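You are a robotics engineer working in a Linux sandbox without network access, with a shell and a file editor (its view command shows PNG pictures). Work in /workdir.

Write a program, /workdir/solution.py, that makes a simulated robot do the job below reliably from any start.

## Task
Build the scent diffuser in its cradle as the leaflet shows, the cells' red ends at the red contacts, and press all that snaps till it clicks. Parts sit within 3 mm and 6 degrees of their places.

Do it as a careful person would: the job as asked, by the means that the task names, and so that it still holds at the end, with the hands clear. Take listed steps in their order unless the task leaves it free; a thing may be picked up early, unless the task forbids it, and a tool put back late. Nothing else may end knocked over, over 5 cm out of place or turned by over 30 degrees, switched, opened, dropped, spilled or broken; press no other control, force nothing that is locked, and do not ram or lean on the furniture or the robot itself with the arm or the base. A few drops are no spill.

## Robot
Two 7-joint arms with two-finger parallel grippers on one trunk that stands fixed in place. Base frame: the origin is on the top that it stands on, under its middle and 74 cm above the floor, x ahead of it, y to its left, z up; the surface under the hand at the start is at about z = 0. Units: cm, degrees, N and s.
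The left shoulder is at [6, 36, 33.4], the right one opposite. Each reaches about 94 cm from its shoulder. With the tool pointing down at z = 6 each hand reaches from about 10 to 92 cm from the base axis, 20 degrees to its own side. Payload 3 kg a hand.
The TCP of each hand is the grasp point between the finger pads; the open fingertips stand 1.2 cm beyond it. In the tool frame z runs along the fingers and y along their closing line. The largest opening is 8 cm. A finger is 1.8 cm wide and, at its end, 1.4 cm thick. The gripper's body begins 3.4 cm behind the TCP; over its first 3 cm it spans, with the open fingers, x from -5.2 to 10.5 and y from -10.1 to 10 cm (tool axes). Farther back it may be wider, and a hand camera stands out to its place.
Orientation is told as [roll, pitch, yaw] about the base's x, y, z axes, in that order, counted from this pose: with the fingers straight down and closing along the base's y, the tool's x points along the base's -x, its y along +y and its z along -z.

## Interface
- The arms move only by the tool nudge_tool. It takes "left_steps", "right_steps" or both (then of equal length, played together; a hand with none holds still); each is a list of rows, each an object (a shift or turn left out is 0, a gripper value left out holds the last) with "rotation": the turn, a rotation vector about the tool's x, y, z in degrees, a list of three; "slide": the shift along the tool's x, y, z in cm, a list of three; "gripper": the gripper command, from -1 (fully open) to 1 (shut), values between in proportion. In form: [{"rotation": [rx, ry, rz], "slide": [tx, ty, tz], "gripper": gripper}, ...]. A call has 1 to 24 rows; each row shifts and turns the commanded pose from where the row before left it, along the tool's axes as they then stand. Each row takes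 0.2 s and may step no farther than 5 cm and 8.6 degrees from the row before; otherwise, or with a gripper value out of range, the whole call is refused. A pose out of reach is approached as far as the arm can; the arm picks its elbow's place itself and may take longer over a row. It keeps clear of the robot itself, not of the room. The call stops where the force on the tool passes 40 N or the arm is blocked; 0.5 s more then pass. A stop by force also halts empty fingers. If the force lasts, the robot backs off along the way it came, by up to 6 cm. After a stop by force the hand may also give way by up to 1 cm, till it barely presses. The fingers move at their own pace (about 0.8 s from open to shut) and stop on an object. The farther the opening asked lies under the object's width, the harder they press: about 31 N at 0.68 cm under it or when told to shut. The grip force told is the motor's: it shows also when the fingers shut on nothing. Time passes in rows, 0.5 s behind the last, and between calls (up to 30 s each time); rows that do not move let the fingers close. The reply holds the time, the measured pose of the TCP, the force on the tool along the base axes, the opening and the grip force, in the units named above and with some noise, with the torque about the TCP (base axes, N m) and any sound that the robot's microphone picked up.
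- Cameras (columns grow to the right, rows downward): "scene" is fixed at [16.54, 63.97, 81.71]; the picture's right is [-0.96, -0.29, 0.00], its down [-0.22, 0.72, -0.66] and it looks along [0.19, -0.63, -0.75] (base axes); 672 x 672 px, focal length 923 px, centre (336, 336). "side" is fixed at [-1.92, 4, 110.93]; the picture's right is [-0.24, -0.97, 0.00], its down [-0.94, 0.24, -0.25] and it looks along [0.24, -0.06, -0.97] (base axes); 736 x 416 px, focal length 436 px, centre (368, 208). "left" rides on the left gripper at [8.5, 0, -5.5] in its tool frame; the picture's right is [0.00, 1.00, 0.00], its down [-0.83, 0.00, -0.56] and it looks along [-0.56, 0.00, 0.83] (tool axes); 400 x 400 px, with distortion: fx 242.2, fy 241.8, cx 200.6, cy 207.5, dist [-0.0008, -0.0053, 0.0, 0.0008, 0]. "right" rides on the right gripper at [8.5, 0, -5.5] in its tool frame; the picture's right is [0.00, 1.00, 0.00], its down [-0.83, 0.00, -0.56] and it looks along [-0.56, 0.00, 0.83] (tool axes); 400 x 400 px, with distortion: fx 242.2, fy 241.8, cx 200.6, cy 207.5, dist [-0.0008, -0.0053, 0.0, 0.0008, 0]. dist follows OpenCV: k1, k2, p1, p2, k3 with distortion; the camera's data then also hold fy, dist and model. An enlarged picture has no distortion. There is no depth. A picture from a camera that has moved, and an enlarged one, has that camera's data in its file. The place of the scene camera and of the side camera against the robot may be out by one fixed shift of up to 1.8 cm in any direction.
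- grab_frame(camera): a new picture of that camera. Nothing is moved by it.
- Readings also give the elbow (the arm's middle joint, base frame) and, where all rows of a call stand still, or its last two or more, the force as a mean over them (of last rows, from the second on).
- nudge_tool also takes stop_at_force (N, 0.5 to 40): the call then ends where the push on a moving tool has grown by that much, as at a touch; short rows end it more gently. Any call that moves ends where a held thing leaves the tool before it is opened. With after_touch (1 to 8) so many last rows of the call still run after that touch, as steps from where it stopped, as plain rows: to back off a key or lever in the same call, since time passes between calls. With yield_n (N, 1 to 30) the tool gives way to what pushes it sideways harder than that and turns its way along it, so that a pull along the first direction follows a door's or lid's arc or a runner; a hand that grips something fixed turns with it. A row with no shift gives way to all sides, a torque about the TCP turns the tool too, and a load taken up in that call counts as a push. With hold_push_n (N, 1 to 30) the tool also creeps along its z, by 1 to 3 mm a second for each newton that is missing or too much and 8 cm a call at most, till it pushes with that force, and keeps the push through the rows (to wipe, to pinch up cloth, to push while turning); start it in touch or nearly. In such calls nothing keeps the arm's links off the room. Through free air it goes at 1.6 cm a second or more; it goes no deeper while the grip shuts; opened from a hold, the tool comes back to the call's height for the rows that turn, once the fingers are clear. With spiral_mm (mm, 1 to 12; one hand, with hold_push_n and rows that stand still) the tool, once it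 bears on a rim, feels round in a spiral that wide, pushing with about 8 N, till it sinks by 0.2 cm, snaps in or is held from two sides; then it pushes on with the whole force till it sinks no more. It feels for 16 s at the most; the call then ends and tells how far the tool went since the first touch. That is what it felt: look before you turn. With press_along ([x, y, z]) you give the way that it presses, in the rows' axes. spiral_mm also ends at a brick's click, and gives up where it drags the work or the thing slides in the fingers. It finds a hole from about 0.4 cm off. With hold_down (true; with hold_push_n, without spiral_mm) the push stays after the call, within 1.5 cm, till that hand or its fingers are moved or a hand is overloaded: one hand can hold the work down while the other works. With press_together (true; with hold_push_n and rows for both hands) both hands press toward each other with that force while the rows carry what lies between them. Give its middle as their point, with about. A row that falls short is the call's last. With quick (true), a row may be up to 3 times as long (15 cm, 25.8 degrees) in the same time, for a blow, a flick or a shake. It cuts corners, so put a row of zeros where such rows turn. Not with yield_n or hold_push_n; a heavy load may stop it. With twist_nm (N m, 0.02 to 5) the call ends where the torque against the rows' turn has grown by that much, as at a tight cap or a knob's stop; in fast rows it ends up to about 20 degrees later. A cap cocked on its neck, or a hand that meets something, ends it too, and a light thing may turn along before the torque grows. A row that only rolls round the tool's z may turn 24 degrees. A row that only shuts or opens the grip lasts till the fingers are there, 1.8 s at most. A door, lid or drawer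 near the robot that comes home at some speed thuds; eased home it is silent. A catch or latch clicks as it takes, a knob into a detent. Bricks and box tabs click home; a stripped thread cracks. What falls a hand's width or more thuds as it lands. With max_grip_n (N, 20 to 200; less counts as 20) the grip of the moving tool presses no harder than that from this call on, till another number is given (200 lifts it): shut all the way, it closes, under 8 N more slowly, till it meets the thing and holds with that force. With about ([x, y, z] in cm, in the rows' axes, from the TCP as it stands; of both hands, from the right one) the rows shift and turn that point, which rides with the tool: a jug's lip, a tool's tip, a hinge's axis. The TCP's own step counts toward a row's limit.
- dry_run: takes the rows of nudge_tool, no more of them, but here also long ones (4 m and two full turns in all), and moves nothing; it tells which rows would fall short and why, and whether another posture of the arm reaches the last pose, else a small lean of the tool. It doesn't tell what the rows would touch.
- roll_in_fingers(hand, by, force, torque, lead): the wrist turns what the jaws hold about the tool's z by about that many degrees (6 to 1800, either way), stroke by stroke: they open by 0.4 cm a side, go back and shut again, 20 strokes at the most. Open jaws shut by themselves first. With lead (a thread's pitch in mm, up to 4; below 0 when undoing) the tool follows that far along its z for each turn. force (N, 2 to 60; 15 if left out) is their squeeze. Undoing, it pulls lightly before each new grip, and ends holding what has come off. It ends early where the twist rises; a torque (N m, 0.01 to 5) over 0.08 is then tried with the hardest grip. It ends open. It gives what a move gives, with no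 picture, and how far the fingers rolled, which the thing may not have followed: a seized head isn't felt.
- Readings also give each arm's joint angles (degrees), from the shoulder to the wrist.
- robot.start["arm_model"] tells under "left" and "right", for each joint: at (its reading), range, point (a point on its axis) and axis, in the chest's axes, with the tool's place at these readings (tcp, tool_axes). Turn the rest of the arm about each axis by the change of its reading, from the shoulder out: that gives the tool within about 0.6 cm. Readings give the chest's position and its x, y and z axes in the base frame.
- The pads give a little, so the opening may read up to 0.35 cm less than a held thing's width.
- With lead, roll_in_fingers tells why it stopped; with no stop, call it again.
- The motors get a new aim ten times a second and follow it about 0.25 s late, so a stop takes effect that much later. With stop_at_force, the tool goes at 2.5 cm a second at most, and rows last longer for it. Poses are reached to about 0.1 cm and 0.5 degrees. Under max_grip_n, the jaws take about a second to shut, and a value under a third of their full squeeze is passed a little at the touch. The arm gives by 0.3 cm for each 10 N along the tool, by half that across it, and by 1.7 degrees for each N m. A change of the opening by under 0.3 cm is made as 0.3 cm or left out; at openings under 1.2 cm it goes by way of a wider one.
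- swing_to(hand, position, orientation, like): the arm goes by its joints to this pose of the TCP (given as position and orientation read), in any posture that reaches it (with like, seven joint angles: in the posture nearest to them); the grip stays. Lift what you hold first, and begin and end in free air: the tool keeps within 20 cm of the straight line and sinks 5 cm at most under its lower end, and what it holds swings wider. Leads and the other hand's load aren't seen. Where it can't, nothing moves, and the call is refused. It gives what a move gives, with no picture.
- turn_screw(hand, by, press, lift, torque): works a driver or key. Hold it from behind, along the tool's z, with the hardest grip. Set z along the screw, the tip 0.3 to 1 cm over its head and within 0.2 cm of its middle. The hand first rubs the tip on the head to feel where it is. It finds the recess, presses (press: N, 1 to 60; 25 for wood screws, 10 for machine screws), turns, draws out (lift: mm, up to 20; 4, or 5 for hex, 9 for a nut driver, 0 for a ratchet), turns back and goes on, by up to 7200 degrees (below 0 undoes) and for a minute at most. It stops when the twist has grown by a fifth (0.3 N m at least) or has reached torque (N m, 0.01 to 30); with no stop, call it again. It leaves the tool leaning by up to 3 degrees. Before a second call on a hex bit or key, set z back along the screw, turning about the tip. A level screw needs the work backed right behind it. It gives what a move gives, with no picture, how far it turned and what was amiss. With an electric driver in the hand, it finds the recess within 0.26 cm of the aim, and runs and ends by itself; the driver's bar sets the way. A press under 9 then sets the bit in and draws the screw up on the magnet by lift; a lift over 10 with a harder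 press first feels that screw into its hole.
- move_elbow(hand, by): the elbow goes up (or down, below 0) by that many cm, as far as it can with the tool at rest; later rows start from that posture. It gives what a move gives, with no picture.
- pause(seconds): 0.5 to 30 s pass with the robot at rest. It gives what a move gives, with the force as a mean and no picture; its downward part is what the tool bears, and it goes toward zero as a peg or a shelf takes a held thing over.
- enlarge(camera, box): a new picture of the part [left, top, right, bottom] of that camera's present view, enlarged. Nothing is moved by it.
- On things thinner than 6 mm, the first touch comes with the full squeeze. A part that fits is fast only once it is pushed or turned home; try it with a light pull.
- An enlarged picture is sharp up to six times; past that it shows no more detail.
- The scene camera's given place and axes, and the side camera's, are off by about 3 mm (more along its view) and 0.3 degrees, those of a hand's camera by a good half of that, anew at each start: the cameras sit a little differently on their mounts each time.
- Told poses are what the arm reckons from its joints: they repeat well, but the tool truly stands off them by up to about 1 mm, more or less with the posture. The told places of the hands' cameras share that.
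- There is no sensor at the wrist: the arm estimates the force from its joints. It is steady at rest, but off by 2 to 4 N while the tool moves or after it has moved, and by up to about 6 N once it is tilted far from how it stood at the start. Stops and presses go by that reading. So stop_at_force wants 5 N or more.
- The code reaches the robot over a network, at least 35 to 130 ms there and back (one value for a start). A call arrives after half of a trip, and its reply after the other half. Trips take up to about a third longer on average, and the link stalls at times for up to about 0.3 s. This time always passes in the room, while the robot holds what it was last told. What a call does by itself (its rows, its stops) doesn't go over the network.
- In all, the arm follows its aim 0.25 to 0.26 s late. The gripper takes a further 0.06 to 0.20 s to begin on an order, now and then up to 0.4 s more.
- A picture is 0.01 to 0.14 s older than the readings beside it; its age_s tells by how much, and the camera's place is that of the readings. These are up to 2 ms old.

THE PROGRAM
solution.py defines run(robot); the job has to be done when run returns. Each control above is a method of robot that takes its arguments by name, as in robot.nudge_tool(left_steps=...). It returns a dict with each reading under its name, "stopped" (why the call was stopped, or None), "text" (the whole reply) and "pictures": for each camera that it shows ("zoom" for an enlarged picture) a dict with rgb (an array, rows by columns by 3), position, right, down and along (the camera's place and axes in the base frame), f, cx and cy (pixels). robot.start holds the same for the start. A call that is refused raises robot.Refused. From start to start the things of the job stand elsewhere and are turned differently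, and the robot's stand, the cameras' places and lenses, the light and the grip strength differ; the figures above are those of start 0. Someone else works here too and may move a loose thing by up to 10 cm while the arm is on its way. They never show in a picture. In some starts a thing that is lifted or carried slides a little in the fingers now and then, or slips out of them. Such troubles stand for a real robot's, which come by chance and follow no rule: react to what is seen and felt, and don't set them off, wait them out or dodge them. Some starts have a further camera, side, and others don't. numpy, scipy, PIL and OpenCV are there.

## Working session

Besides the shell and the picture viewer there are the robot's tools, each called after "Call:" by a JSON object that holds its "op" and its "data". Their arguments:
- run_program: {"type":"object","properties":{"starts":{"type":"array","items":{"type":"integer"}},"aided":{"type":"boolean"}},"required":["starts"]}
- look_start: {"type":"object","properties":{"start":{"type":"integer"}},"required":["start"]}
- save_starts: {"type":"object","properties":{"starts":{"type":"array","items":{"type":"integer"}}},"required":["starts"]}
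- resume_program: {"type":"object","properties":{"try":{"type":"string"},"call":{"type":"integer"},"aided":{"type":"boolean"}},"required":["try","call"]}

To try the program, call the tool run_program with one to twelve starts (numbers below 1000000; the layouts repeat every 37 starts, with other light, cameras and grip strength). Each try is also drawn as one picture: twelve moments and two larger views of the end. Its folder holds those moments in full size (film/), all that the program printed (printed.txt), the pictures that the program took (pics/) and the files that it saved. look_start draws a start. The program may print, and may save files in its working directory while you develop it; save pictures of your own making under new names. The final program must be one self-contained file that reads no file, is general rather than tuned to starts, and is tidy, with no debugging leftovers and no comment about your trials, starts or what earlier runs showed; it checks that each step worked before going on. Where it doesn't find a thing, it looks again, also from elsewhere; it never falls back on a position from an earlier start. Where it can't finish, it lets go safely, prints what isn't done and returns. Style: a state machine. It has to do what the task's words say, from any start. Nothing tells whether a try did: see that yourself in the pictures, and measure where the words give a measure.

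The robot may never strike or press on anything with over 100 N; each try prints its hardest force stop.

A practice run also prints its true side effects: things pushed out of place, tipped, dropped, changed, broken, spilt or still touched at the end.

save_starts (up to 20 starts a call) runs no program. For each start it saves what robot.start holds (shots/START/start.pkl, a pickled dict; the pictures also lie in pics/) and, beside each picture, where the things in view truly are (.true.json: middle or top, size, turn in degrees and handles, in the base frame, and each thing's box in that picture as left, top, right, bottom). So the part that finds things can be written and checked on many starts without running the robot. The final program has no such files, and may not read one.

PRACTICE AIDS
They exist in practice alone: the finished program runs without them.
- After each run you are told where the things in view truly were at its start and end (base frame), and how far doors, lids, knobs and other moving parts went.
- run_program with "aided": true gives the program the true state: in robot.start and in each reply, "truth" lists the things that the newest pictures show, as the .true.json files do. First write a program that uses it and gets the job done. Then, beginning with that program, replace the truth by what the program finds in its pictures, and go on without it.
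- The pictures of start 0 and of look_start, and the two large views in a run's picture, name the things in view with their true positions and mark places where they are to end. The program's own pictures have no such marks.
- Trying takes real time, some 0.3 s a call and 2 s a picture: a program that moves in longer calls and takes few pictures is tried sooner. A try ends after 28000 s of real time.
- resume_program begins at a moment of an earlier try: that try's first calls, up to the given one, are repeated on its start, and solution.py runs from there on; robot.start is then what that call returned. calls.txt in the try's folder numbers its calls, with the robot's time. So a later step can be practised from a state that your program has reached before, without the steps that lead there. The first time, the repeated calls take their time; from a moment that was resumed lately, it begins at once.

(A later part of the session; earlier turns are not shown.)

```bash
cd /workdir && cat src/h_planning.py
```

```text
# ----------------------------------------------------------------------------
# Choosing grips, places and ways
# ----------------------------------------------------------------------------

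FINGER_PLAY = 0.7       # how much wider than a part the fingers open round it
STAGING_COST = 5.0      # of putting a part down on the way and taking it anew
LEANING_COST = 1.5      # of seating a part with the tool not upright
BLIND_COST = 2.5        # of a pickup from whose approach another thing hides the part
FAIR_COST = 12.0        # of a pickup that can be counted on
CARRYING_HEIGHT = 4.2   # of whatever is lowest on the hand
WAISTS = [(0, 99), (38, 99), (38, 62), (38, 54), (38, 46), (36, 38)]   # distances from the shoulder on a way
FRONTS = (-99, 26, 34)                                                 # and how far ahead of the trunk it keeps


@dataclass
class Nudge:
    """How far the tool may stand off a grip, since the closing fingers draw the part into it."""
    aside: float = 0
    skew: float = 0
    play: float = FINGER_PLAY
    lift: float = 0

    def cost(self):
        return abs(self.aside) / 2 + abs(self.skew) / 15 + 3 * (FINGER_PLAY - self.play) + 10 * self.lift

    def opening(self, width):
        cosine, sine = polar(1.0, abs(self.skew))
        return (width + 1.5 * FINGER_WIDTH * sine) / cosine + 2 * abs(self.aside) + self.play

    def applied(self, tools):
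        turned = flat(yaw=self.skew) @ tools
        turned[..., 3] = tools[..., 3]
        return raised(turned @ flat(y=self.aside), self.lift)


PLAIN = [Nudge()]
NARROW = PLAIN + [Nudge(play=0.4)]
NUDGES = NARROW + [Nudge(aside, skew) for aside in range(-3, 4) for skew in range(-24, 25, 8) if aside or skew]
SHALLOW = [Nudge(nudge.aside, nudge.skew, nudge.play, 0.3) for nudge in NUDGES]


@dataclass
class Pickup:
    cost: float
    hand: Hand
    thing: Thing
    twin: np.ndarray
    grip: Grip
    nudge: Nudge

    def origin(self):
        return self.thing.pose @ self.twin

    def tool(self):
        return self.nudge.applied(self.origin() @ self.grip.pose)

    def opening(self):
        return self.nudge.opening(self.grip.width)


@dataclass
class Destination:
    cost: float = np.inf
    pose: np.ndarray = None   # on the table, or for a seat the twin of it
    seat: bool = False


def effort(hand, tools, lift=5.0):
    """The cost of working at these tool poses and above them."""
    strain = np.maximum(hand.strain(tools), hand.strain(raised(tools, lift)))
    level, down = np.abs(tools[..., 2, 1]) < 0.45, -tools[..., 2, 2]
    cost = strain ** 2 / 2 + 4 * strain ** 16 + 4 * (1 - down) + hand.reluctance(tools)
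    return np.where((strain < 1) & level & (down > 0.55), cost, np.inf)


def clears_table(boxes, tool):
    corners = lowest_corners(boxes, tool)
    return corners[FINGERS].min() > -0.05 and corners[PALM].min() > 0.7


@cache
def landing(kind, grip, on_side):
    """The pose in which a part held so is let go to stand or lie; tilted, if a small part can't be got there else."""
    boxes, steepest = hand_boxes(grip.width), kind.tumbles * (20 if on_side else 30)
    for tilt in sorted(range(-steepest, steepest + 1, 5), key=abs):
        pose = frame(axes=turn((0, tilt, 0))) @ kind.rests[on_side]
        pose = raised(pose, -carry(pose, kind.shape.skin)[:, 2].min()) if tilt else pose
        fall = max(0, 0.1 - lowest_corners(boxes, pose @ grip.pose)[FINGERS].min())
        tool = raised(pose, fall) @ grip.pose
        if fall < 0.45 and tool[2, 2] < -0.55 and clears_table(boxes, tool):
            return raised(pose, fall)
    return None


def tightness(near, tool, opening, least=0.1):
    """The cost of having little room at this tool pose."""
    boxes = hand_boxes(min(opening, WIDE_OPEN))
    if not clears_table(boxes, tool) or gap_between(boxes[FINGERS], tool, near.nearest) < least:
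        return np.inf
    gap = near.gap(boxes, tool) - least
    return np.inf if gap < 0 else 0.1 * max(0, 2 - gap) ** 2 + 5 * max(0, 1 - gap / 0.4) ** 2


def cheapest(options, default=None):
    possible = (option for option in options if option and np.isfinite(option.cost))
    return min(possible, key=lambda option: option.cost, default=default)


class Planner:
    """Plans one step of the leaflet for the bench; for a thing that is taken early, only its move to a free place."""

    def __init__(self, bench, hands, step, early=None):
        self.bench, self.step, self.kind, self.early = bench, step, step.kind, early
        self.all_holds = list(itertools.product(hands, self.kind.grips))
        self.twins = self.kind.twins
        if self.kind is SLEEVE and not bench.sleeve_trials:
            self.twins = np.vstack([self.twins, END_OVER_END @ self.twins])
        self.seatings = {}
        self.perched = next((thing for thing in bench.all_of(self.kind) if thing.perched), None)

    def pickups(self, thing, usable, nudges=PLAIN, doubt=ROOM_DOUBT):
        """For each of the usable hands and grips the best way to take the thing."""
        near, own = self.bench.surroundings([thing.pose[:3, 3]], thing, doubt), thing.points()
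        nudges = nudges[:len(NARROW)] if thing.perched or props_under(thing, self.bench.fixtures) else nudges
        top, least_room = np.r_[thing.pose[:2, 3], own[:, 2].max()], -0.25 if thing.perched else 0.1
        if thing.upright() and not thing.kind.period:
            nudges = [nudge for nudge in nudges if not nudge.skew]
        for hand, grip in usable:
            fitting = [nudge for nudge in nudges if nudge.opening(grip.width) < WIDE_OPEN]
            tools = np.array([nudge.applied(thing.pose @ self.twins @ grip.pose) for nudge in fitting])
            costs, best = effort(hand, tools) + [[nudge.cost()] for nudge in fitting], None
            for n, k in zip(*np.unravel_index(np.argsort(costs, axis=None), costs.shape)):
                if costs[n, k] >= (best.cost if best else np.inf):
                    break
                cost = costs[n, k] + tightness(near, tools[n, k], fitting[n].opening(grip.width), least_room)
                if np.isfinite(cost) and fitting[n].aside:
                    cost += tightness(near, tools[n, k], grip.width) / 2
                if np.isfinite(cost) and gap_between(hand_boxes(grip.width)[PALM], tools[n, k], own) > 0.3:
                    cost += BLIND_COST * near.hide(top, (raised(tools[n, k], 3) @ CAMERA_MOUNT)[:3, 3])
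                    best = cheapest([best, Pickup(cost, hand, thing, self.twins[k], grip, fitting[n])])
            if best:
                yield best

    def can_take(self, thing):
        return any(pickup.cost < FAIR_COST for nudges in (PLAIN, NUDGES, SHALLOW)
                   for pickup in self.pickups(thing, self.all_holds, nudges))

    def seating(self, hand, grip):
        """The best twin of the seat for a part that is held so."""
        if (hand, grip) not in self.seatings:
            seat = raised(self.bench.seat(self.step), self.step.let_go)
            tools, near = seat @ self.kind.twins @ grip.pose, self.bench.surroundings([seat[:3, 3]], self.perched)
            costs, best = effort(hand, tools, self.step.depth + 4) + (0 if grip.final else np.inf), np.inf
            costs += (angle_between(grip.pose[:3, 2], -UP) > 1) * LEANING_COST
            opening = grip.width + FINGER_PLAY
            for k in np.argsort(costs):
                costs[k] += tightness(near, tools[k], opening, -0.25) / 2 if costs[k] < best else np.inf
                best = min(best, costs[k])
            self.seatings[hand, grip] = Destination(best, self.kind.twins[costs.argmin()], True)
        return self.seatings[hand, grip]

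    def onward(self, pose):
        """The hands and grips that get a part on from lying like this, each with what it costs after the pickup."""
        if pose[2, 2] > 0.9:
            costs = {(hand, grip): self.seating(hand, grip).cost for hand, grip in self.all_holds}
            return {way: cost for way, cost in costs.items() if cost < min(costs.values()) + 3}
        return {(hand, grip): STAGING_COST + 2 for hand, grip in self.all_holds
                if all(landing(self.kind, grip, on_side) is not None for on_side in (False, True))}

    def free_poses(self, rest):
        """Poses on the table with room round the part, and that room."""
        room = self.bench.room
        free = np.pad(room.bare[1:-1, 1:-1], 1)
        for thing in self.bench.placed() + self.bench.fixtures + self.bench.loose:
            free[room.grid.cells_under(thing.points())] = False
        space = ndimage.distance_transform_edt(free) * room.grid.cell
        rows, columns = np.nonzero(space[::7, ::7] > 3)
        places = np.array([flat(*place) for place in room.grid.places(7 * rows, 7 * columns)])
        poses = (places[:, None] @ np.array([flat(yaw=yaw) @ rest for yaw in range(0, 360, 20)])).reshape(-1, 4, 4)
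        foot = self.kind.shape.skin[::len(self.kind.shape.skin) // 40 + 1]
        margin = room.grid.values_at(space, foot @ poses[:, :3, :3].transpose(0, 2, 1) + poses[:, None, :3, 3]).min(1)
        return poses[margin > 2], margin[margin > 2]

    @cached_property
    def spots(self):
        """For standing and for lying: free poses on the table, with a first guess of the cost of going on from each."""
        found = []
        for rest in self.kind.rests[:2]:
            poses, margin = self.free_poses(rest)
            guess = np.full(len(poses), np.inf)
            twins = self.kind.twins[::1 if self.kind.period else 3] if rest[2, 2] > 0.9 else [np.eye(4)]
            for ((hand, grip), cost), twin in itertools.product(self.onward(rest).items(), twins):
                guess = np.minimum(guess, effort(hand, poses @ (twin @ grip.pose)) + cost)
            found.append((poses, guess + 3 / margin))
        return found

    def staging(self, hand, grip, origin):
        """The best place to put the part down so that it can be taken anew."""
        ways_down = [(poses, guess, poses @ inverse(rest) @ landing(self.kind, grip, lies(rest)))
                     for rest, (poses, guess) in zip(self.kind.rests, self.spots)
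                     if landing(self.kind, grip, lies(rest)) is not None]
        best = Destination()
        if not ways_down:
            return best
        resting, guess, poses = (np.concatenate(column) for column in zip(*ways_down))
        costs = guess + effort(hand, poses @ grip.pose) + 0.015 * np.linalg.norm(poses[:, :3, 3] - origin, axis=1)
        for _ in range(200):
            k = costs.argmin()
            if STAGING_COST + costs[k] >= best.cost:
                break
            near = self.bench.surroundings([poses[k, :3, 3]])
            cost = STAGING_COST + costs[k] + tightness(near, poses[k] @ grip.pose, grip.width + 2, least=0.4)
            if cost < best.cost:
                onward = self.onward(resting[k])
                again = [pickup.cost + onward[pickup.hand, pickup.grip]
                         for pickup in self.pickups(Thing(self.kind, resting[k]), onward)]
                cost += max(0, min(again, default=np.inf) - guess[k])
                best = cheapest([best, Destination(cost, poses[k])], best)
            unlike = np.abs(poses - poses[k]).max((1, 2))
            costs += np.where(unlike < 0.7, np.inf, 0.1 * np.isinf(cost) * (unlike < 6))
        return best

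    def destination(self, hand, grip, origin, ceiling=np.inf):
        seating = Destination() if self.early else self.seating(hand, grip)
        if min(seating.cost, ceiling) < STAGING_COST + 1:
            return seating
        return cheapest([seating, self.staging(hand, grip, origin)], seating)

    def best_of(self, options, at_work):
        """The pickup that costs least with all that has to follow it."""
        best, least = None, np.inf
        for pickup in sorted(options, key=lambda way: way.cost + min(self.seating(way.hand, way.grip).cost, 6)):
            cost = pickup.cost + 0.3 * (pickup.hand is not at_work)
            if cost < least:
                cost += self.destination(pickup.hand, pickup.grip, pickup.thing.pose[:3, 3], least - cost).cost
            if cost < least:
                best, least = pickup, cost
        return best

    def best_pickup(self, at_work):
        """Bolder nudges are tried as long as no pickup is good enough; the last resort may brush the room."""
        first, options = self.early or self.perched, []
        things = [first] if first else self.bench.all_of(self.kind)
        for nudges, doubt, good_enough in [(PLAIN, ROOM_DOUBT, 4), (NUDGES, ROOM_DOUBT, 12),
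                                           (SHALLOW, ROOM_DOUBT, 20), (NUDGES, -0.9, 0)]:
            options += [pickup for thing in things for pickup in self.pickups(thing, self.all_holds, nudges, doubt)]
            best = self.best_of(options, at_work)
            if best and best.cost < good_enough:
                break
        return best


def ways(bench, hand, goal, boxes, floor):
    """Clear ways to the goal, the lowest first. Each is a list of legs: up, in, round the shoulder, out and down."""
    a, b = hand.round_shoulder(hand.pose), hand.round_shoulder(goal)
    near = bench.surroundings([(max(FRONTS), goal[1, 3], 0)] + [pose[:3, 3] for pose in [hand.pose, *hand.arc(a, b)]])
    short = apart(hand.pose, goal)[0] < 3
    hanging = max(pose[2, 3] - lowest_corners(boxes, pose).min() for pose in (hand.pose, goal))
    floor = min(a[2], b[2]) if short else floor + hanging
    options = {}
    for front, waist in itertools.product(FRONTS, WAISTS):
        hubs = [hand.round_shoulder(flat(x=max(0, front - pose[0, 3])) @ pose) for pose in (hand.pose, goal)]
        detour = 0
        for hub, pose in zip(hubs, (hand.pose, goal)):
            hub[0] = np.clip(hub[0], *waist)
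            detour += apart(hand.pose_at(*hub), pose)[0]
        for height in max(floor, min(a[2], b[2])) + np.arange(0, 40, 2.5):
            tops = np.array([a, *hubs, b])
            tops[:, 2] = np.maximum(tops[:, 2], height)
            options[round(height + 0.15 * detour, 3)] = [a, *tops, b]
    margin = min(1.5, *(near.gap(boxes, pose) for pose in (hand.pose, goal))) - 0.1
    for cost in sorted(options):
        legs = [hand.arc(start, end) for start, end in itertools.pairwise(options[cost])
                if np.abs(end - start).max() > 0.01]
        poses = [hand.pose] + sum(legs, [])
        if hand.strain(np.array(poses[1:] or poses)).max() > max(1.02, hand.strain(hand.pose)):
            continue
        if all(near.gap(boxes, pose) > margin for pose in poses_between(poses)):
            yield legs


def poses_between(corners):
    for start, end in itertools.pairwise(corners):
        count = int(np.ceil((apart(start, end) / (2.0, 10.0)).max()))
        yield from (shifted(start, step_between(start, end) * (k + 1) / count) for k in range(count))
```

```bash
cd /workdir && cat src/d_hand.py
```

```text
# ----------------------------------------------------------------------------
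# One arm with its gripper and camera
# ----------------------------------------------------------------------------

CAMERA_MOUNT = frame((8.5, 0, -5.5), turn((0, -34.216, 0)) @ turn((0, 0, 90)))
FINGERTIP, FINGER_WIDTH, WIDE_OPEN = 1.2, 1.8, 8.0
FINGER_EDGES = [((0.872, 0.913, -0.499), (0.826, 0.924, 0.999)), ((0.85, 0.785, -0.501), (-0.85, 0.786, -0.492)),
                ((0.738, 0.101, 1.107), (0.748, 0.8, 1.122)), ((-0.858, 0.05, -0.481), (-0.865, 0.699, -0.495))]
CAMERA_BOX = np.array([(3.0, -2.2, -9.5), (10.6, 2.2, -4.5)])
FINGERS, PALM = slice(0, 6), slice(6, 11)  # among the hand's boxes
WRIST_LENGTH, WRIST_OFFSET = 20.7, 8.8
WRIST_SWEEP = np.array([[(-15, -8, -27), (15, 8, -14.7)], [(-8, -15, -27), (8, 15, -14.7)]])   # at any roll
EASY_POSTURE = (-32, 0, 135, 0, 77, 0)      # the joints after the first, with the tool pointing down


def finger_edges(opening):
    shape = Shape(0.05)
    for side, ends in itertools.product(SIDES, FINGER_EDGES):
        shape.line(*[(x, side * (opening / 2 + y), z) for x, y, z in ends], margin=0.08)
    return shape


def hand_shape(opening):
    """The gripper as boxes in the tool frame."""
    shape, gap = Shape(), opening / 2
    for side in SIDES:
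        shape.block(both(FINGER_WIDTH / 2), (side * gap, side * (gap + 1.45)), (-0.6, FINGERTIP))
        shape.block(both(1.0), (side * (gap + 0.8), side * (gap + 2.1)), (-1.8, -0.6))
        shape.block(both(1.1), (side * (gap + 1.2), side * (gap + 2.65)), (-3.4, -1.8))
    shape.block(both(2.2), both(10.3), (-4.2, -3.4)).block(both(3.2), both(10.3), (-10.5, -4.2))
    shape.block((-5.2, -3.0), both(2.2), (-9.6, -5.4)).block(both(6.0), both(6.0), (-28.0, -10.5))
    return shape


@cache
def hand_boxes(opening):
    return np.array(hand_shape(opening).boxes + [CAMERA_BOX])


def tool_axes(yaw, lean=0.0):
    """Fingers down, then leaned about their closing line; a lean above 0 lifts the camera."""
    return turn((0, 0, yaw)) @ turn((0, lean, 0)) @ POINTING_DOWN


def tool_yaw(pose):
    return heading(pose[:3, 1]) - 90


def rows_along(start, poses, pace, twist=8.0):
    rows = []
    for end in poses:
        step = step_between(start, end)
        count = int(np.ceil(max(np.linalg.norm(step[:3]) / pace, np.linalg.norm(step[3:]) / twist, 1e-3)))
        for k in range(count):
            axes = shifted(start, step * k / count)[:3, :3]
            rows.append({"slide": (step[:3] @ axes / count).tolist(), "rotation": (step[3:] @ axes / count).tolist()})
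        start = end
    return rows


def apart(a, b):
    """Distance and angle between two poses."""
    return np.linalg.norm(step_between(a, b).reshape(2, 3), axis=1)


class Hand:
    def __init__(self, robot, side):
        self.robot, self.side, self.mount = robot, side, CAMERA_MOUNT
        self.shoulder = np.array(robot.start["chest position"]) + robot.start["arm_model"][side]["point"][0]
        self.outward = np.sign(self.shoulder[1])
        self.sense = robot.start["arm_model"][side]["axis"][0][2]
        self.roll_middle = -45.0 * self.outward
        self.clicked, self.dropped, self.shunned = False, False, []
        self.read(robot.start)
        self.lens = robot.start["pictures"][side]
        self.camera_shift = self.lens["position"] - (self.pose @ CAMERA_MOUNT)[:3, 3]

    def read(self, reply):
        axes = Rotation.from_euler("xyz", reply[f"{self.side}_orientation"], degrees=True).as_matrix()
        self.pose = frame(reply[f"{self.side}_position"], axes @ POINTING_DOWN)
        self.opening = reply[f"{self.side}_gripper_width"]
        self.clicked |= any(word in str(reply.get("heard")) for word in ("snap", "click"))
        self.dropped |= "left the tool" in str(reply.get("stopped"))
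        self.reply = reply
        return reply

    # Moving

    def send(self, rows, **options):
        """Plays the rows; tells whether they all ran."""
        for first in range(0, len(rows), 24):
            if self.read(self.robot.nudge_tool(**{f"{self.side}_steps": rows[first:first + 24]}, **options))["stopped"]:
                return False
        return True

    def follow(self, poses, pace=4.0, **options):
        return self.send(rows_along(self.pose, poses, pace), **options)

    def reach(self, pose, pace=2.0, within=0.025, **options):
        """Goes to the pose and takes out what the joints' friction leaves."""
        for _ in range(4):
            if not self.follow([pose], pace, **options) or (apart(self.pose, pose) < (within, 10 * within)).all():
                break
        return (apart(self.pose, pose) < (0.3, 2.0)).all()

    def rise(self, by, pace=1.5):
        return self.follow([raised(self.pose, by)], pace)

    def swing_high(self, pose):
        """A move well above everything on the table."""
        return self.follow(self.arc(self.round_shoulder(self.pose), self.round_shoulder(pose)), 4.8)

    def push(self, force, rows=6, **options):
        """Pushes straight down, however the tool leans."""
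        return self.send([{}] * rows, hold_push_n=force, press_along=(-self.pose[2, :3]).tolist(), **options)

    def open_to(self, opening, **options):
        return self.send([{"gripper": float(np.clip(1 - 2 * opening / WIDE_OPEN, -1, 1))}], **options)

    def rest(self, seconds=0.5):
        self.read(self.robot.pause(seconds=seconds))

    def move_elbow(self, by):
        self.read(self.robot.move_elbow(hand=self.side, by=by))

    def unwind(self, pose):
        """Brings the arm back to its easy posture, at a pose high in free air."""
        easy = np.array([self.sense * heading(pose[:2, 3] - self.shoulder[:2]), *EASY_POSTURE])
        if np.abs(self.reply[f"{self.side}_joint angles"] - easy).max() > 35 or apart(self.pose, pose)[0] > 3:
            orientation = Rotation.from_matrix(pose[:3, :3] @ POINTING_DOWN).as_euler("xyz", degrees=True)
            self.read(self.robot.swing_to(hand=self.side, position=pose[:3, 3].tolist(),
                                          orientation=orientation.tolist(), like=easy.tolist()))

    # Reach

    def can_follow(self, poses):
        rows = rows_along(self.pose, poses, 400, 170)
        return f"{self.side} hand would fall short" not in self.robot.dry_run(**{f"{self.side}_steps": rows})

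    def strain(self, poses):
        """How near these tool poses are to the limits, at 1, that the reach, the wrist's roll and the other arm set."""
        x, y, z, place = np.moveaxis(poses[..., :3, :], -1, 0)
        away = place - WRIST_LENGTH * z - self.shoulder
        ahead, aside, axial = ((away * axis).sum(-1) for axis in (x, y, z))
        distance = np.hypot(axial, np.hypot(ahead, aside) - WRIST_OFFSET)
        roll = wrapped(np.degrees(np.arctan2(-aside, -ahead)) - self.roll_middle)
        bearing = np.arctan2(*(place - self.shoulder).T[1::-1]).T
        twist = wrapped(np.degrees(np.arctan2(-y[..., 0], y[..., 1]) - bearing) - self.roll_middle)
        other_arm = np.hypot(away[..., 0], away[..., 1] + 2 * self.shoulder[1])
        return np.max([(46 - distance) / 26, (distance - 46) / 25, np.abs(roll) / 150, np.abs(twist) / 157,
                       (46 - other_arm) / 24], axis=0)

    def reluctance(self, poses):
        """The cost of trying these tool poses again, or poses near those that have failed."""
        cost = 0
        for pose in self.shunned:
            shift = np.linalg.norm(poses[..., :3, 3] - pose[:3, 3], axis=-1)
            angle = np.degrees(np.linalg.norm(poses[..., :3, :3] - pose[:3, :3], axis=(-2, -1)) / np.sqrt(2))
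            cost = cost + np.where((shift < 0.7) & (angle < 5), np.inf, 3.0 * ((shift < 3) & (angle < 20)))
        return cost

    def wrist_is_straight(self):
        return self.reply[f"{self.side}_joint angles"][5] < 0

    def wrist_height(self, pose):
        """How high the forearm would end at this tool pose, with the wrist rolled as it is now."""
        roll = self.reply[f"{self.side}_joint angles"][6]
        return carry(pose, (*polar(WRIST_OFFSET, roll), -WRIST_LENGTH))[2]

    def round_shoulder(self, pose):
        """Distance and bearing from the shoulder, height, the wrist's roll and the tool's lean."""
        away = pose[:2, 3] - self.shoulder[:2]
        roll = self.roll_middle + wrapped(tool_yaw(pose) - heading(away) - self.roll_middle)
        lean = turn_of(turn((0, 0, -tool_yaw(pose))) @ pose[:3, :3] @ POINTING_DOWN)
        return np.r_[np.linalg.norm(away), heading(away), pose[2, 3], roll, lean]

    def pose_at(self, distance, bearing, z, roll=0.0, *lean):
        axes = turn((0, 0, bearing + roll)) @ turn(lean or (0, 0, 0)) @ POINTING_DOWN
        return frame((*(self.shoulder[:2] + polar(distance, bearing)), z), axes)

    def arc(self, a, b):
        """Poses that swing round the shoulder between two places told as by round_shoulder."""
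        count = int(np.ceil(max(abs(b[1] - a[1]) / 15, abs(b[3] - a[3]) / 30, 1)))
        return [self.pose_at(*(a + (b - a) * share)) for share in np.linspace(0, 1, count + 1)[1:]]

    # Seeing

    def body(self):
        return hand_shape(self.opening), self.pose

    def enlarge(self, corner, side):
        box = [int(pixel) for pixel in (*corner, *np.add(corner, side))]
        data = self.robot.enlarge(camera=self.side, box=box)["pictures"]["zoom"]
        axes = Rotation.from_matrix(np.c_[data["right"], data["down"], data["along"]]).as_matrix()
        pose = frame(data["position"] - self.camera_shift, axes) @ inverse(CAMERA_MOUNT) @ self.mount
        return Picture(data, pose, self.body())

    def quarters(self):
        half = len(self.lens["rgb"]) // 2
        return [self.enlarge(corner, half) for corner in itertools.product((0, half), repeat=2)]

    def photograph(self, points, margin=0.3, tiles=2):
        """Enlarged pictures, at most tiles by tiles, of as many of the points as the camera sees."""
        view = Picture(self.lens, self.pose @ self.mount, self.body())
        pixels, depth = view.project(points)
        seen = view.shows(pixels) & (depth > 2)
        if not seen.any():
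            return []
        pixels, border = pixels[seen], margin * view.f / np.median(depth[seen])
        low, high = np.maximum(pixels.min(0) - border, 0), np.minimum(pixels.max(0) + border, view.size)
        side = int(np.ceil(max((high - low).max() / tiles, view.size[0] / 6)))
        if (high - low).max() < view.size[0] / 3.5:
            side = max(side, int(np.ceil((high - low).max())))
        counts = np.ceil((high - low) / side - 1e-6).astype(int)
        pictures = []
        for cell in itertools.product(*map(range, counts)):
            corner = np.clip(np.round((low + high) / 2 + (cell - counts / 2) * side), 0, view.size - side)
            if (np.abs(pixels - corner - side / 2) < side / 2 + border / 2).all(1).any():
                pictures.append(self.enlarge(corner, side))
        return pictures

    def calibrate(self):
        """Finds how the camera sits on its mount from where it sees the fingers."""
        edges, along = finger_edges(self.opening), self.pose[:3, :3] @ self.mount[:3, 2]
        points = carry(self.pose, edges.points)
        pictures = [picture for side in SIDES
                    for picture in self.photograph(points[side * edges.points[:, 1] > 0], 0.5, 1)]
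        cov = spread([0.1] * 3, [0.12] * 3)
        cov[:3, :3] += np.outer(along, along) * 0.04
        fit = fit_shape(edges, self.pose, cov, pictures)
        if fit.support > 0.45:
            self.mount = inverse(fit.pose) @ self.pose @ self.mount
        return fit.support > 0.45
```

```bash
cd /workdir && sed -n 296,332p src/i_machine.py; cat dev/dig.py; cat dev/hooks.py | head -150
```

```text
    def search(self):
        """Looks closely round the place where a part was expected, and then over the whole table."""
        bench, astray, self.astray = self.bench, self.astray, None
        place = astray.pose[:3, 3]
        finder = Finder(self.look_round(place + 7 * UP), Grid(flat(*(place[:2] - 15)), (30, 30), 0.25))
        others = [thing for thing in bench.placed() + bench.fixtures + bench.loose if thing is not astray]
        near = [thing for thing in finder.find([astray.kind], others) if thing.rating > SURE_RATING]
        bench.missed += [] if near else [astray]
        return self.survey(near)

    def survey(self, seen=()):
        """Looks over the whole table for all that was not just seen, again from elsewhere where a part doesn't show."""
        bench, pictures = self.bench, []
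        if self.hand:
            self.park()
        self.hand = None
        kinds = [step.kind for step in self.todo] + ([CRADLE, RACK] if bench.work is None else [])
        known = [] if bench.work is None else bench.placed() + bench.fixtures
        wanted = list((Counter(kinds) - Counter(thing.kind for thing in seen)).elements())
        for distance, height, lean, bearings in SURVEYS:
            for hand in self.hands:
                for bearing in bearings:
                    hand.swing_high(hand.pose_at(distance, bearing * hand.outward, height, 0, 0, lean, 0))
                    pictures += hand.quarters()
                hand.swing_high(self.parking(hand))
            finder = Finder(pictures, Grid(flat(-10, -105), (95, 195), 0.25), bench.first_room)
            found = [*seen, *finder.find(wanted, [*known, *seen], bench.loose, bench.missed)]
            if sum(thing.rating > SURE_RATING for thing in found) == len(kinds):
                break
        bench.note(found, Room(finder, known + found, self.hands))
        expect(bench.work is not None, "the cradle doesn't show")
        sure = [thing.kind for thing in found if thing.rating > SURE_RATING]
        return self.look_for if self.lost and sure.count(self.lost.kind) < kinds.count(self.lost.kind) else self.plan

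    def soon_shut_in(self):
        """A later step and its part, if the growing work would leave no way to take that; else none."""
        bench, kinds = self.bench, [step.kind for step in self.todo]
import sys,re,glob
def dig(d,width=190):
    L=open(d+'/log.txt').read().split('\n'); step=''; out=[]; last=None; n=0
    for i,l in enumerate(L):
        if l.startswith('=='): step=' '.join(l.split()[2:-6])
        keep=l.lstrip().startswith(('!!','~','END','cpu'))
        if l.lstrip().startswith('!!'):
            l=re.sub(r'\(array\((\[.*?\])\), (\S+), (\[.*\])\)',lambda m:re.sub(r'\s+','',m[1])+' w'+m[2],l)
            prev=L[i-1].strip()
            if prev.startswith('dry'): l+=' | '+re.sub(r'.*\(row \d+: the arm would ','',prev)[:60]
            elif re.match(r'\d\d\d_',prev): l+=' | '+prev[:26]+' '+' '.join(prev.split()[1:3])
        if l.lstrip().startswith('~') and (('cell' in step and (' insert ' in l or ' press ' in l)) or ('set_down' in l and ' w7.' in l) or ('pad' in step and ' insert ' in l)) or l.startswith('cpu'): keep=False
        if 'stock box' in l or 'wedge cap' in l: keep=False
        if ('passed' in l and 'force' in l) or 'blocked' in l: keep=True
        if 'EARLY' in l or 'WAY' in l or 'found 1/1' in l or 'found 0/1' in l or 'PERCH' in l or 'TRIAL' in l or 'leant' in l: keep=True
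        if 'TRUE' in l and 'clicked' not in l and step.split()[-1] not in('chassis','fan','board','pad','bundle') and 'check' in L[i-1]: keep=True; l+=' NOCLICK'
        if 'TRUE clear' in l and 'check' in L[i-1]: keep=True
        if keep:
            key=re.sub(r'[-\d.]+','',l)[:40]
            if key==last: n+=1
            else: n=0
            last=key
            if n<2: out.append((step.split()[0]+step.split()[-1][:4]+' '+re.sub(r'\s+',' ',l.strip()))[:width])
            elif n==2: out.append('   ...')
    print('#####',d); print('\n'.join(out if len(out)<26 else out[:20]+['  ......']+out[-5:]))
for a in sys.argv[1:]:
    for d in sorted(glob.glob(f'/workdir/runs/{a}*')): dig(d)
# development instrumentation, appended to the sources
import time,pickle,sys,os
np.set_printoptions(precision=2,suppress=True,linewidth=220)
LOG=open('log.txt','w',buffering=1); G={'n':0,'shot':0,'t':0,'quiet':0}
def log(*a): print(*a,file=LOG)
def draw(pic,bodies,blockers):
    im=np.clip(pic.rgb[:,:,::-1]*1.3,0,255).astype(np.uint8).copy()
    for sh,po in bodies:
        u=pic.project(visible_edges(sh,po,pic.eye,blockers)[0])[0]
        for q in u[pic.shows(u)]: cv2.circle(im,(int(q[0]*16),int(q[1]*16)),12,(0,255,255),-1,cv2.LINE_AA,4)
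    return im
def pack(p): return dict(rgb=cv2.imencode('.png',p.rgb)[1],f=p.f,cx=p.centre[0]+.5,cy=p.centre[1]+.5,pose=p.pose,tool=p.hand[1],side='',opening=2*abs(p.hand[0].boxes[0][:,1]).min())
TN={'diffuser chassis':'chassis','small fan':'fan','battery cell':'cell','diffuser cover':'cover','scented tube bundle':'tube bundle'}
SEEN={}
def tr(t): return f"{np.array(t['centre'])} y{t.get('yaw')} t{t.get('tilt')}"
def watch(r,call):
    b=G.get('b'); T=r.get('truth')
    if not T or not b: return
    h=b.hand; names={}
    for t in T: names.setdefault(TN.get(t['name'],t['name']),[]).append(t)
    G['truth']=names; mine=None
    if h and h.side+'_position' in r: h.read(r)
    if h and b.todo and b.held is not None and b.step.kind.name in names:
        mine=min(names[b.step.kind.name],key=lambda t:np.linalg.norm(t['centre']-h.pose[:3,3]))
        loc=carry(inverse(h.pose),mine['centre'])
        if call=='nudge_tool':
            if G.get('loc') is not None and np.linalg.norm(loc-G['loc'])>.24: log(f"     ~ slid #{G['n']} t{G['t']:.1f} (held {G['t']-G['t0']:.1f}s) {G['state']} {G['loc']} -> {loc} {tr(mine)} w{h.opening} tcp{h.pose[:3,3]}"); G['loc']=loc
            if G.get('loc') is None: G['loc']=loc; G['t0']=G['t']
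    elif b.held is None: G['loc']=None
    for n,ts in names.items():
        if n in('stock box','wedge cap','parts tray') or n not in [s.kind.name for s in LEAFLET]+['diffuser cradle','cradle','cell rack','leaflet']: continue
        old=SEEN.setdefault(n,[])
        for t in ts:
            if 'centre' not in t: continue
            c=np.array(t['centre']); full=len(old)>=(2 if n in('cell','fan retainer') else 1)
            d=[np.linalg.norm(c-o['centre']) for o in old]
            if not full and min(d,default=9)>1: old.append(t); continue
            k=int(np.argmin(d))
            if t is mine: k=int(np.argmin([np.linalg.norm(h.pose[:3,3]-o['centre'])-99*o.get('mine',0) for o in old])); old[k]=dict(t,mine=1)
            elif old[k].get('mine'): old[k]=t
            elif d[k]>.45: log(f"     ~ moved #{G['n']} {G['state']} {n} {tr(old[k])} -> {tr(t)}"); old[k]=t
def told(b,name,at):
    ts=G.get('truth',{}).get(name)
    if not ts: return ''
    t=min(ts,key=lambda t:np.linalg.norm(t['centre']-at))
    return f"{carry(inverse(b.bench.work),t['centre'])} y{wrapped(t['yaw']-heading(b.bench.work[:3,0])):.0f} t{t['tilt']}"
def dump(b):
    B=b.bench; L=lambda ts:[(t.kind.name,t.pose) for t in ts]; R=B.room
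    pickle.dump(dict(todo=len(b.todo),trials=B.sleeve_trials,work=B.work,loose=L(B.loose),fixtures=L(B.fixtures),built=L(B.built),room=(R.grid.pose,R.grid.cell,R.grid.size,R.bare,R.points.astype(np.float32)),hand=b.hand and b.hand.side,
        hands=[{k:v for k,v in vars(h).items() if k not in('robot','reply')} for h in b.hands],start={k:START[k] for k in('chest position','arm_model')}),open(f"state_{G['n']}.pkl",'wb'))
def restore(robot,path):
    D=min((pickle.load(open('/workdir/'+p.replace('/workdir/',''),'rb')) for p in path.split(',')),key=lambda D:sum(np.linalg.norm(h['pose'][:3,3]-robot.start[h['side']+'_position']) for h in D['hands'])); K={k.name:k for k in globals().values() if isinstance(k,Kind)}; L=lambda ts:[Thing(K[n],p) for n,p in ts]
    r=Rec(robot); r.start=dict(robot.pause(seconds=.5),**D['start'],pictures={h['side']:h['lens'] for h in D['hands']}); START.update(D['start']); b=Builder(r); B=b.bench
    for h,d in zip(b.hands,D['hands']): vars(h).update(d); h.read(r.start); b.hand=h if h.side==D['hand'] else b.hand
    b.todo=b.todo[17-D['todo']:]; B.work,B.loose,B.fixtures,B.built=D['work'],L(D['loose']),L(D['fixtures']),L(D['built'])
    B.sleeve_trials=D.get('trials',[]); R=B.room=Room.__new__(Room); R.grid=Grid.__new__(Grid); R.grid.pose,R.grid.cell,R.grid.size,R.bare,R.points=D['room']; R.open=R.bare; B.first_room=R
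    return b
START={}
class Rec:
    def __init__(s,robot): s._r=robot; s.start=robot.start; s.Refused=robot.Refused
    def __getattr__(s,k):
        f=getattr(s._r,k)
        def g(**a):
            G['n']+=1; r=f(**a); G['t']=r.get('time_s',G['t'])
            extra={k:v for k,v in r.items() if not(k.startswith(('left_','right_','chest','left ','right ')) or k in('text','pictures','truth','time_s','stopped','stops so far','hardest press of base, trunk or arm so far','taken','elbow','head pan, tilt') or 'times; it has' in k or k.startswith('stopped in'))}
            if k=='dry_run':
                if 'fall short' in r['text']: log('     dry',len(list(a.values())[0]),r['text'].split('short: ')[1].split('; no clear')[0][:120])
            elif r['stopped'] or extra or 'hold_push_n' in a:
                b=G.get('b'); h=b and b.hand; ex=''
                if h and k=='nudge_tool':
                    h.read(r); ex=f"F{np.array(r[h.side+'_wrist_force'])} w{h.opening}"
                    if b.seat is not None and b.held is not None and G['state']=='insert': ex+=f" off{(h.pose@b.held)[:3,3]-b.seat[:3,3]}"
                    elif G['state']=='press': ex+=f" z{h.pose[2,3]-b.seat[2,3]:.2f}"
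                st=(r['stopped'] or '').split(';')[0].replace('the force on the tool changed by as much as was asked','touch').replace('stopped in ','')
                log('     #',G['n'],'push %g'%a['hold_push_n'] if 'hold_push_n' in a else '',st[:120],str(extra)[:200] if extra else '',ex)
            if G.get('trace') and G['b'].hand and k in('nudge_tool','move_elbow','swing_to'): s_=G['b'].hand.side; log('       >',G['n'],k[:5],sys._getframe(3).f_code.co_name,np.array(r[s_+'_position']),np.array(r[s_+'_orientation']).round().astype(int),np.array(r[s_+'_joint angles']).round().astype(int))
            watch(r,k)
            return r
        return g
_fit=fit_shape
def fit_shape(shape,pose,cov,pictures,blockers=()):
    F=_fit(shape,pose,cov,pictures,blockers)
    F.args=(shape,pose,cov,pictures,blockers)
    fr=sys._getframe(1)
    if fr.f_code.co_name!='<genexpr>' and fr.f_code.co_name not in('fit_propped','fit_perched'): report(F,fr.f_code.co_name)
    return F
_best=best_fit
def best_fit(fits,lead=0.0):
    fits=list(fits); F=_best(fits,lead); who=sys._getframe(1).f_code.co_name
    if who not in('fit_resting','<genexpr>'): report(F,who,f" #{[f is F for f in fits].index(True)} of {np.array([f.support for f in fits])}" if F is not fits[0] or F.support<.45 else '')
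    return F
def report(F,who,more=''):
    shape,pose,cov,pictures,blockers=F.args
    if G['state'] not in('survey','search'):
        G['shot']+=1; b=G['b']; tag=f"{G['shot']:03d}_{b.step.kind.name.split()[-1] if b.todo else 'end'}_{G['state']}_{who.split('_')[-1].strip('<>')}"
        d=step_between(pose,F.pose)
        if 'held' in who: d=(d.reshape(2,3)@b.hand.pose[:3,:3]).ravel()
        log(f"    {tag} s{F.support:.2f} n{F.count} p{len(pictures)} d{d}{more}")
        if pictures:
            ims=[draw(p,[(shape,F.pose)],blockers) for p in pictures]; c=min(3,len(ims)); ims+=[0*ims[0]]*(-len(ims)%c)
            cv2.imwrite(f'f{tag}.jpg',np.vstack([np.hstack(ims[i:i+c]) for i in range(0,len(ims),c)]))
            pickle.dump((pose,cov,F.pose,F.support,[pack(p) for p in pictures],[(getattr(sh,'name',None),po) for sh,po in blockers],[(t.kind.name,t.pose) for t in b.bench.built]),open(f'f{tag}.pkl','wb'))
_which=whichever_way_up
def whichever_way_up(kind,fit,*a):
    F=_which(kind,fit,*a); ts=G.get('truth',{}).get(kind.name,[]); t=ts and min(ts,key=lambda x:np.linalg.norm(x['centre']-F.pose[:3,3]))
    if F is not fit or F.pose[2,2]<.9 or (t and t['tilt']>20): log(f"    WAY {kind.name.split()[-1]} was {fit.evidence():.0f} t{angle_between(fit.pose[:3,2],UP):.0f} now {F.evidence():.0f} t{angle_between(F.pose[:3,2],UP):.0f} y{wrapped(heading(F.pose[:3,2])+90):.0f} at {carry(F.pose,kind.height/2*UP)}",t and tr(t))
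    if F is not fit: report(F,'way')
    return F
_perched=fit_perched
def fit_perched(kind,poses,pictures,blockers):
    t0=time.process_time(); F=_perched(kind,poses,pictures,blockers); b=G['b']; report(F,'perched',f' of {len(poses)} in {time.process_time()-t0:.0f}s')
    mid=carry(F.pose,(0,0,kind.height/2)); ts=SEEN.get(kind.name,[]); now=G.get('truth',{}).get(kind.name)
    log(f"  PERCH {kind.name.split()[-1]} s{F.support:.2f} at {mid} y{heading(F.pose[:3,0]):.0f} t{angle_between(F.pose[:3,2],UP):.0f} true",[tr(t) for t in now or ts],'' if now else 'unseen')
    pickle.dump(dict(kind=kind.name,poses=poses,pics=[pack(p) for p in pictures],others=[(t.kind.name,t.pose) for t in b.bench.placed()+b.bench.fixtures+b.bench.loose if t.kind is not kind or t not in b.bench.loose],truth=now or ts,seat=b.seat,lost=G.get('lost')),open(f"perch_{G['n']}.pkl",'wb'))
    return F
_perches=perches
def perches(lost,things): G['lost']=lost.pose; return _perches(lost,things)
_find=Finder.find
def find(self,kinds,*more):
    t0=time.process_time(); found=_find(self,kinds,*more); k=len([f for f in os.listdir('.') if f.startswith('survey')])
    if k<12: pickle.dump([[pack(p) for p in self.pictures[i:i+4]] for i in range(0,len(self.pictures),4)],open('survey.pkl' if not k else f'survey{k}.pkl','wb'))
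    pickle.dump([(t.kind.name,t.pose) for t in found],open(f'found{k}.pkl','wb'))
    log(f'  found {len(found)}/{len(kinds)} in {time.process_time()-t0:.0f}s',' '.join(f"{t.kind.name.split()[-1]}({t.pose[0,3]:.0f},{t.pose[1,3]:.0f}){t.rating:.2f}" for t in found))
    return found
Finder.find=find
def run(robot):
    START.update(robot.start); b=G['b']=restore(robot,RESUME) if RESUME else Builder(Rec(robot)); state=b.plan if RESUME else b.prepare; t0=time.time(); last=None
    if 'patch' in globals(): state=patch(b) or state
    while state:
        G['state']=state.__name__
        if b.todo and b.todo[0] is not last: last=b.todo[0]; log(f'== step {17-len(b.todo)} {last.kind.name} call {G["n"]} t {G["t"]:.0f} real {time.time()-t0:.0f}')
        try:
            name=state.__name__; kn=b.step.kind.name
            if name=='plan': dump(b)
            state=state()
            if name in('check','set_down'): log('    TRUE',kn,told(b,kn,b.hand.pose[:3,3]),'clicked' if b.hand.clicked else '')
            if name=='plan' and state==b.approach: p=b.pickup; T=p.tool(); log(f'  plan {b.step.kind.name.split()[-1]} {p.hand.side} cost {p.cost:.1f} at {T[:3,3]} yaw {tool_yaw(T):.0f} lean {angle_between(T[:3,2],-UP):.0f} final {p.grip.final}{" EARLY"*bool(b.early)} call {G["n"]}')
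            if name=='try_on': log('    TRIAL',np.round(b.bench.sleeve_trials,3).tolist(),told(b,'clear sleeve',b.hand.pose[:3,3]))
            if name=='carry': d=b.destination; log(f'  carry cost {d.cost:.1f}','seat' if d.seat else f'stage {d.pose[:3,3]}',b.hand.reply[b.hand.side+'_joint angles'])
        except Exception as m:
            if not isinstance(m,(Mishap,robot.Refused)): import traceback; log('  !! CRASH',traceback.format_exc())
            log(f'  !! {G["state"]}: {m} call {G["n"]} t {G["t"]:.0f}',b.hand and (b.hand.pose[:3,3],b.hand.opening,b.hand.reply[b.hand.side+'_joint angles'])); 
            state=b.after(m)
    log(f'END todo {len(b.todo)} call {G["n"]} t {G["t"]:.0f} real {time.time()-t0:.0f}')
    import resource; log('cpu',time.process_time(),'MB',resource.getrusage(0).ru_maxrss//1024)
```

```bash
cd /workdir && ls runs/061_start3039 runs/061_start3039/film | head -60; sed -n 480,520p runs/061_start3039/calls.txt | cut -c1-220
```

```text
runs/061_start3039:
calls.txt
f001_chassis_prepare_calibrate.jpg
f001_chassis_prepare_calibrate.pkl
f002_chassis_prepare_calibrate.jpg
f002_chassis_prepare_calibrate.pkl
f003_chassis_approach_at.jpg
f003_chassis_approach_at.pkl
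f004_chassis_carry_held.jpg
f004_chassis_carry_held.pkl
f005_chassis_align_held.jpg
f005_chassis_align_held.pkl
f006_chassis_align_work.jpg
f006_chassis_align_work.pkl
f007_chassis_align_held.jpg
f007_chassis_align_held.pkl
f008_chassis_check_seat.jpg
f008_chassis_check_seat.pkl
f009_fan_approach_at.jpg
f009_fan_approach_at.pkl
f010_fan_carry_held.jpg
f010_fan_carry_held.pkl
f011_fan_align_held.jpg
f011_fan_align_held.pkl
f012_fan_align_work.jpg
f012_fan_align_work.pkl
f013_fan_align_held.jpg
f013_fan_align_held.pkl
f014_fan_align_work.jpg
f014_fan_align_work.pkl
f015_fan_check_seat.jpg
f015_fan_check_seat.pkl
f016_retainer_approach_at.jpg
f016_retainer_approach_at.pkl
f017_retainer_carry_held.jpg
f017_retainer_carry_held.pkl
f018_retainer_align_held.jpg
f018_retainer_align_held.pkl
f019_retainer_look_for_perched.jpg
f019_retainer_look_for_perched.pkl
f020_retainer_check_seat.jpg
f020_retainer_check_seat.pkl
f021_retainer_check_seat.jpg
f021_retainer_check_seat.pkl
f022_retainer_approach_at.jpg
f022_retainer_approach_at.pkl
f023_retainer_carry_held.jpg
f023_retainer_carry_held.pkl
f024_retainer_align_held.jpg
f024_retainer_align_held.pkl
f025_retainer_look_for_perched.jpg
f025_retainer_look_for_perched.pkl
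f026_retainer_look_for_perched.jpg
f026_retainer_look_for_perched.pkl
f027_retainer_look_for_way.jpg
f027_retainer_look_for_way.pkl
f028_retainer_look_for_perched.jpg
f028_retainer_look_for_perched.pkl
f029_retainer_look_for_perched.jpg
f029_retainer_look_for_perched.pkl
480 564.3 s nudge_tool
481 565.5 s nudge_tool
482 565.6 s enlarge
483 565.6 s enlarge
484 565.7 s enlarge
485 565.8 s enlarge
486 568.4 s nudge_tool
487 568.5 s enlarge
488 568.5 s enlarge
489 568.6 s enlarge
490 568.7 s enlarge
491 570.5 s nudge_tool
492 570.6 s enlarge
493 570.7 s enlarge
494 570.8 s enlarge
495 570.9 s enlarge
496 573.4 s nudge_tool
497 573.5 s enlarge
498 573.6 s enlarge
499 573.7 s enlarge
500 573.8 s enlarge
501 575.7 s nudge_tool
502 575.7 s enlarge
503 575.8 s enlarge
504 575.9 s enlarge
505 576.0 s enlarge
506 578.0 s nudge_tool
507 608.8 s move_elbow
508 610.6 s dry_run
509 615.8 s nudge_tool
510 616.8 s nudge_tool
511 617.9 s pause
512 618.7 s nudge_tool
513 619.9 s nudge_tool
514 620.7 s nudge_tool
515 621.6 s move_elbow
516 621.7 s dry_run
517 623.5 s nudge_tool
518 628.6 s nudge_tool
519 632.5 s nudge_tool
520 632.6 s enlarge
```

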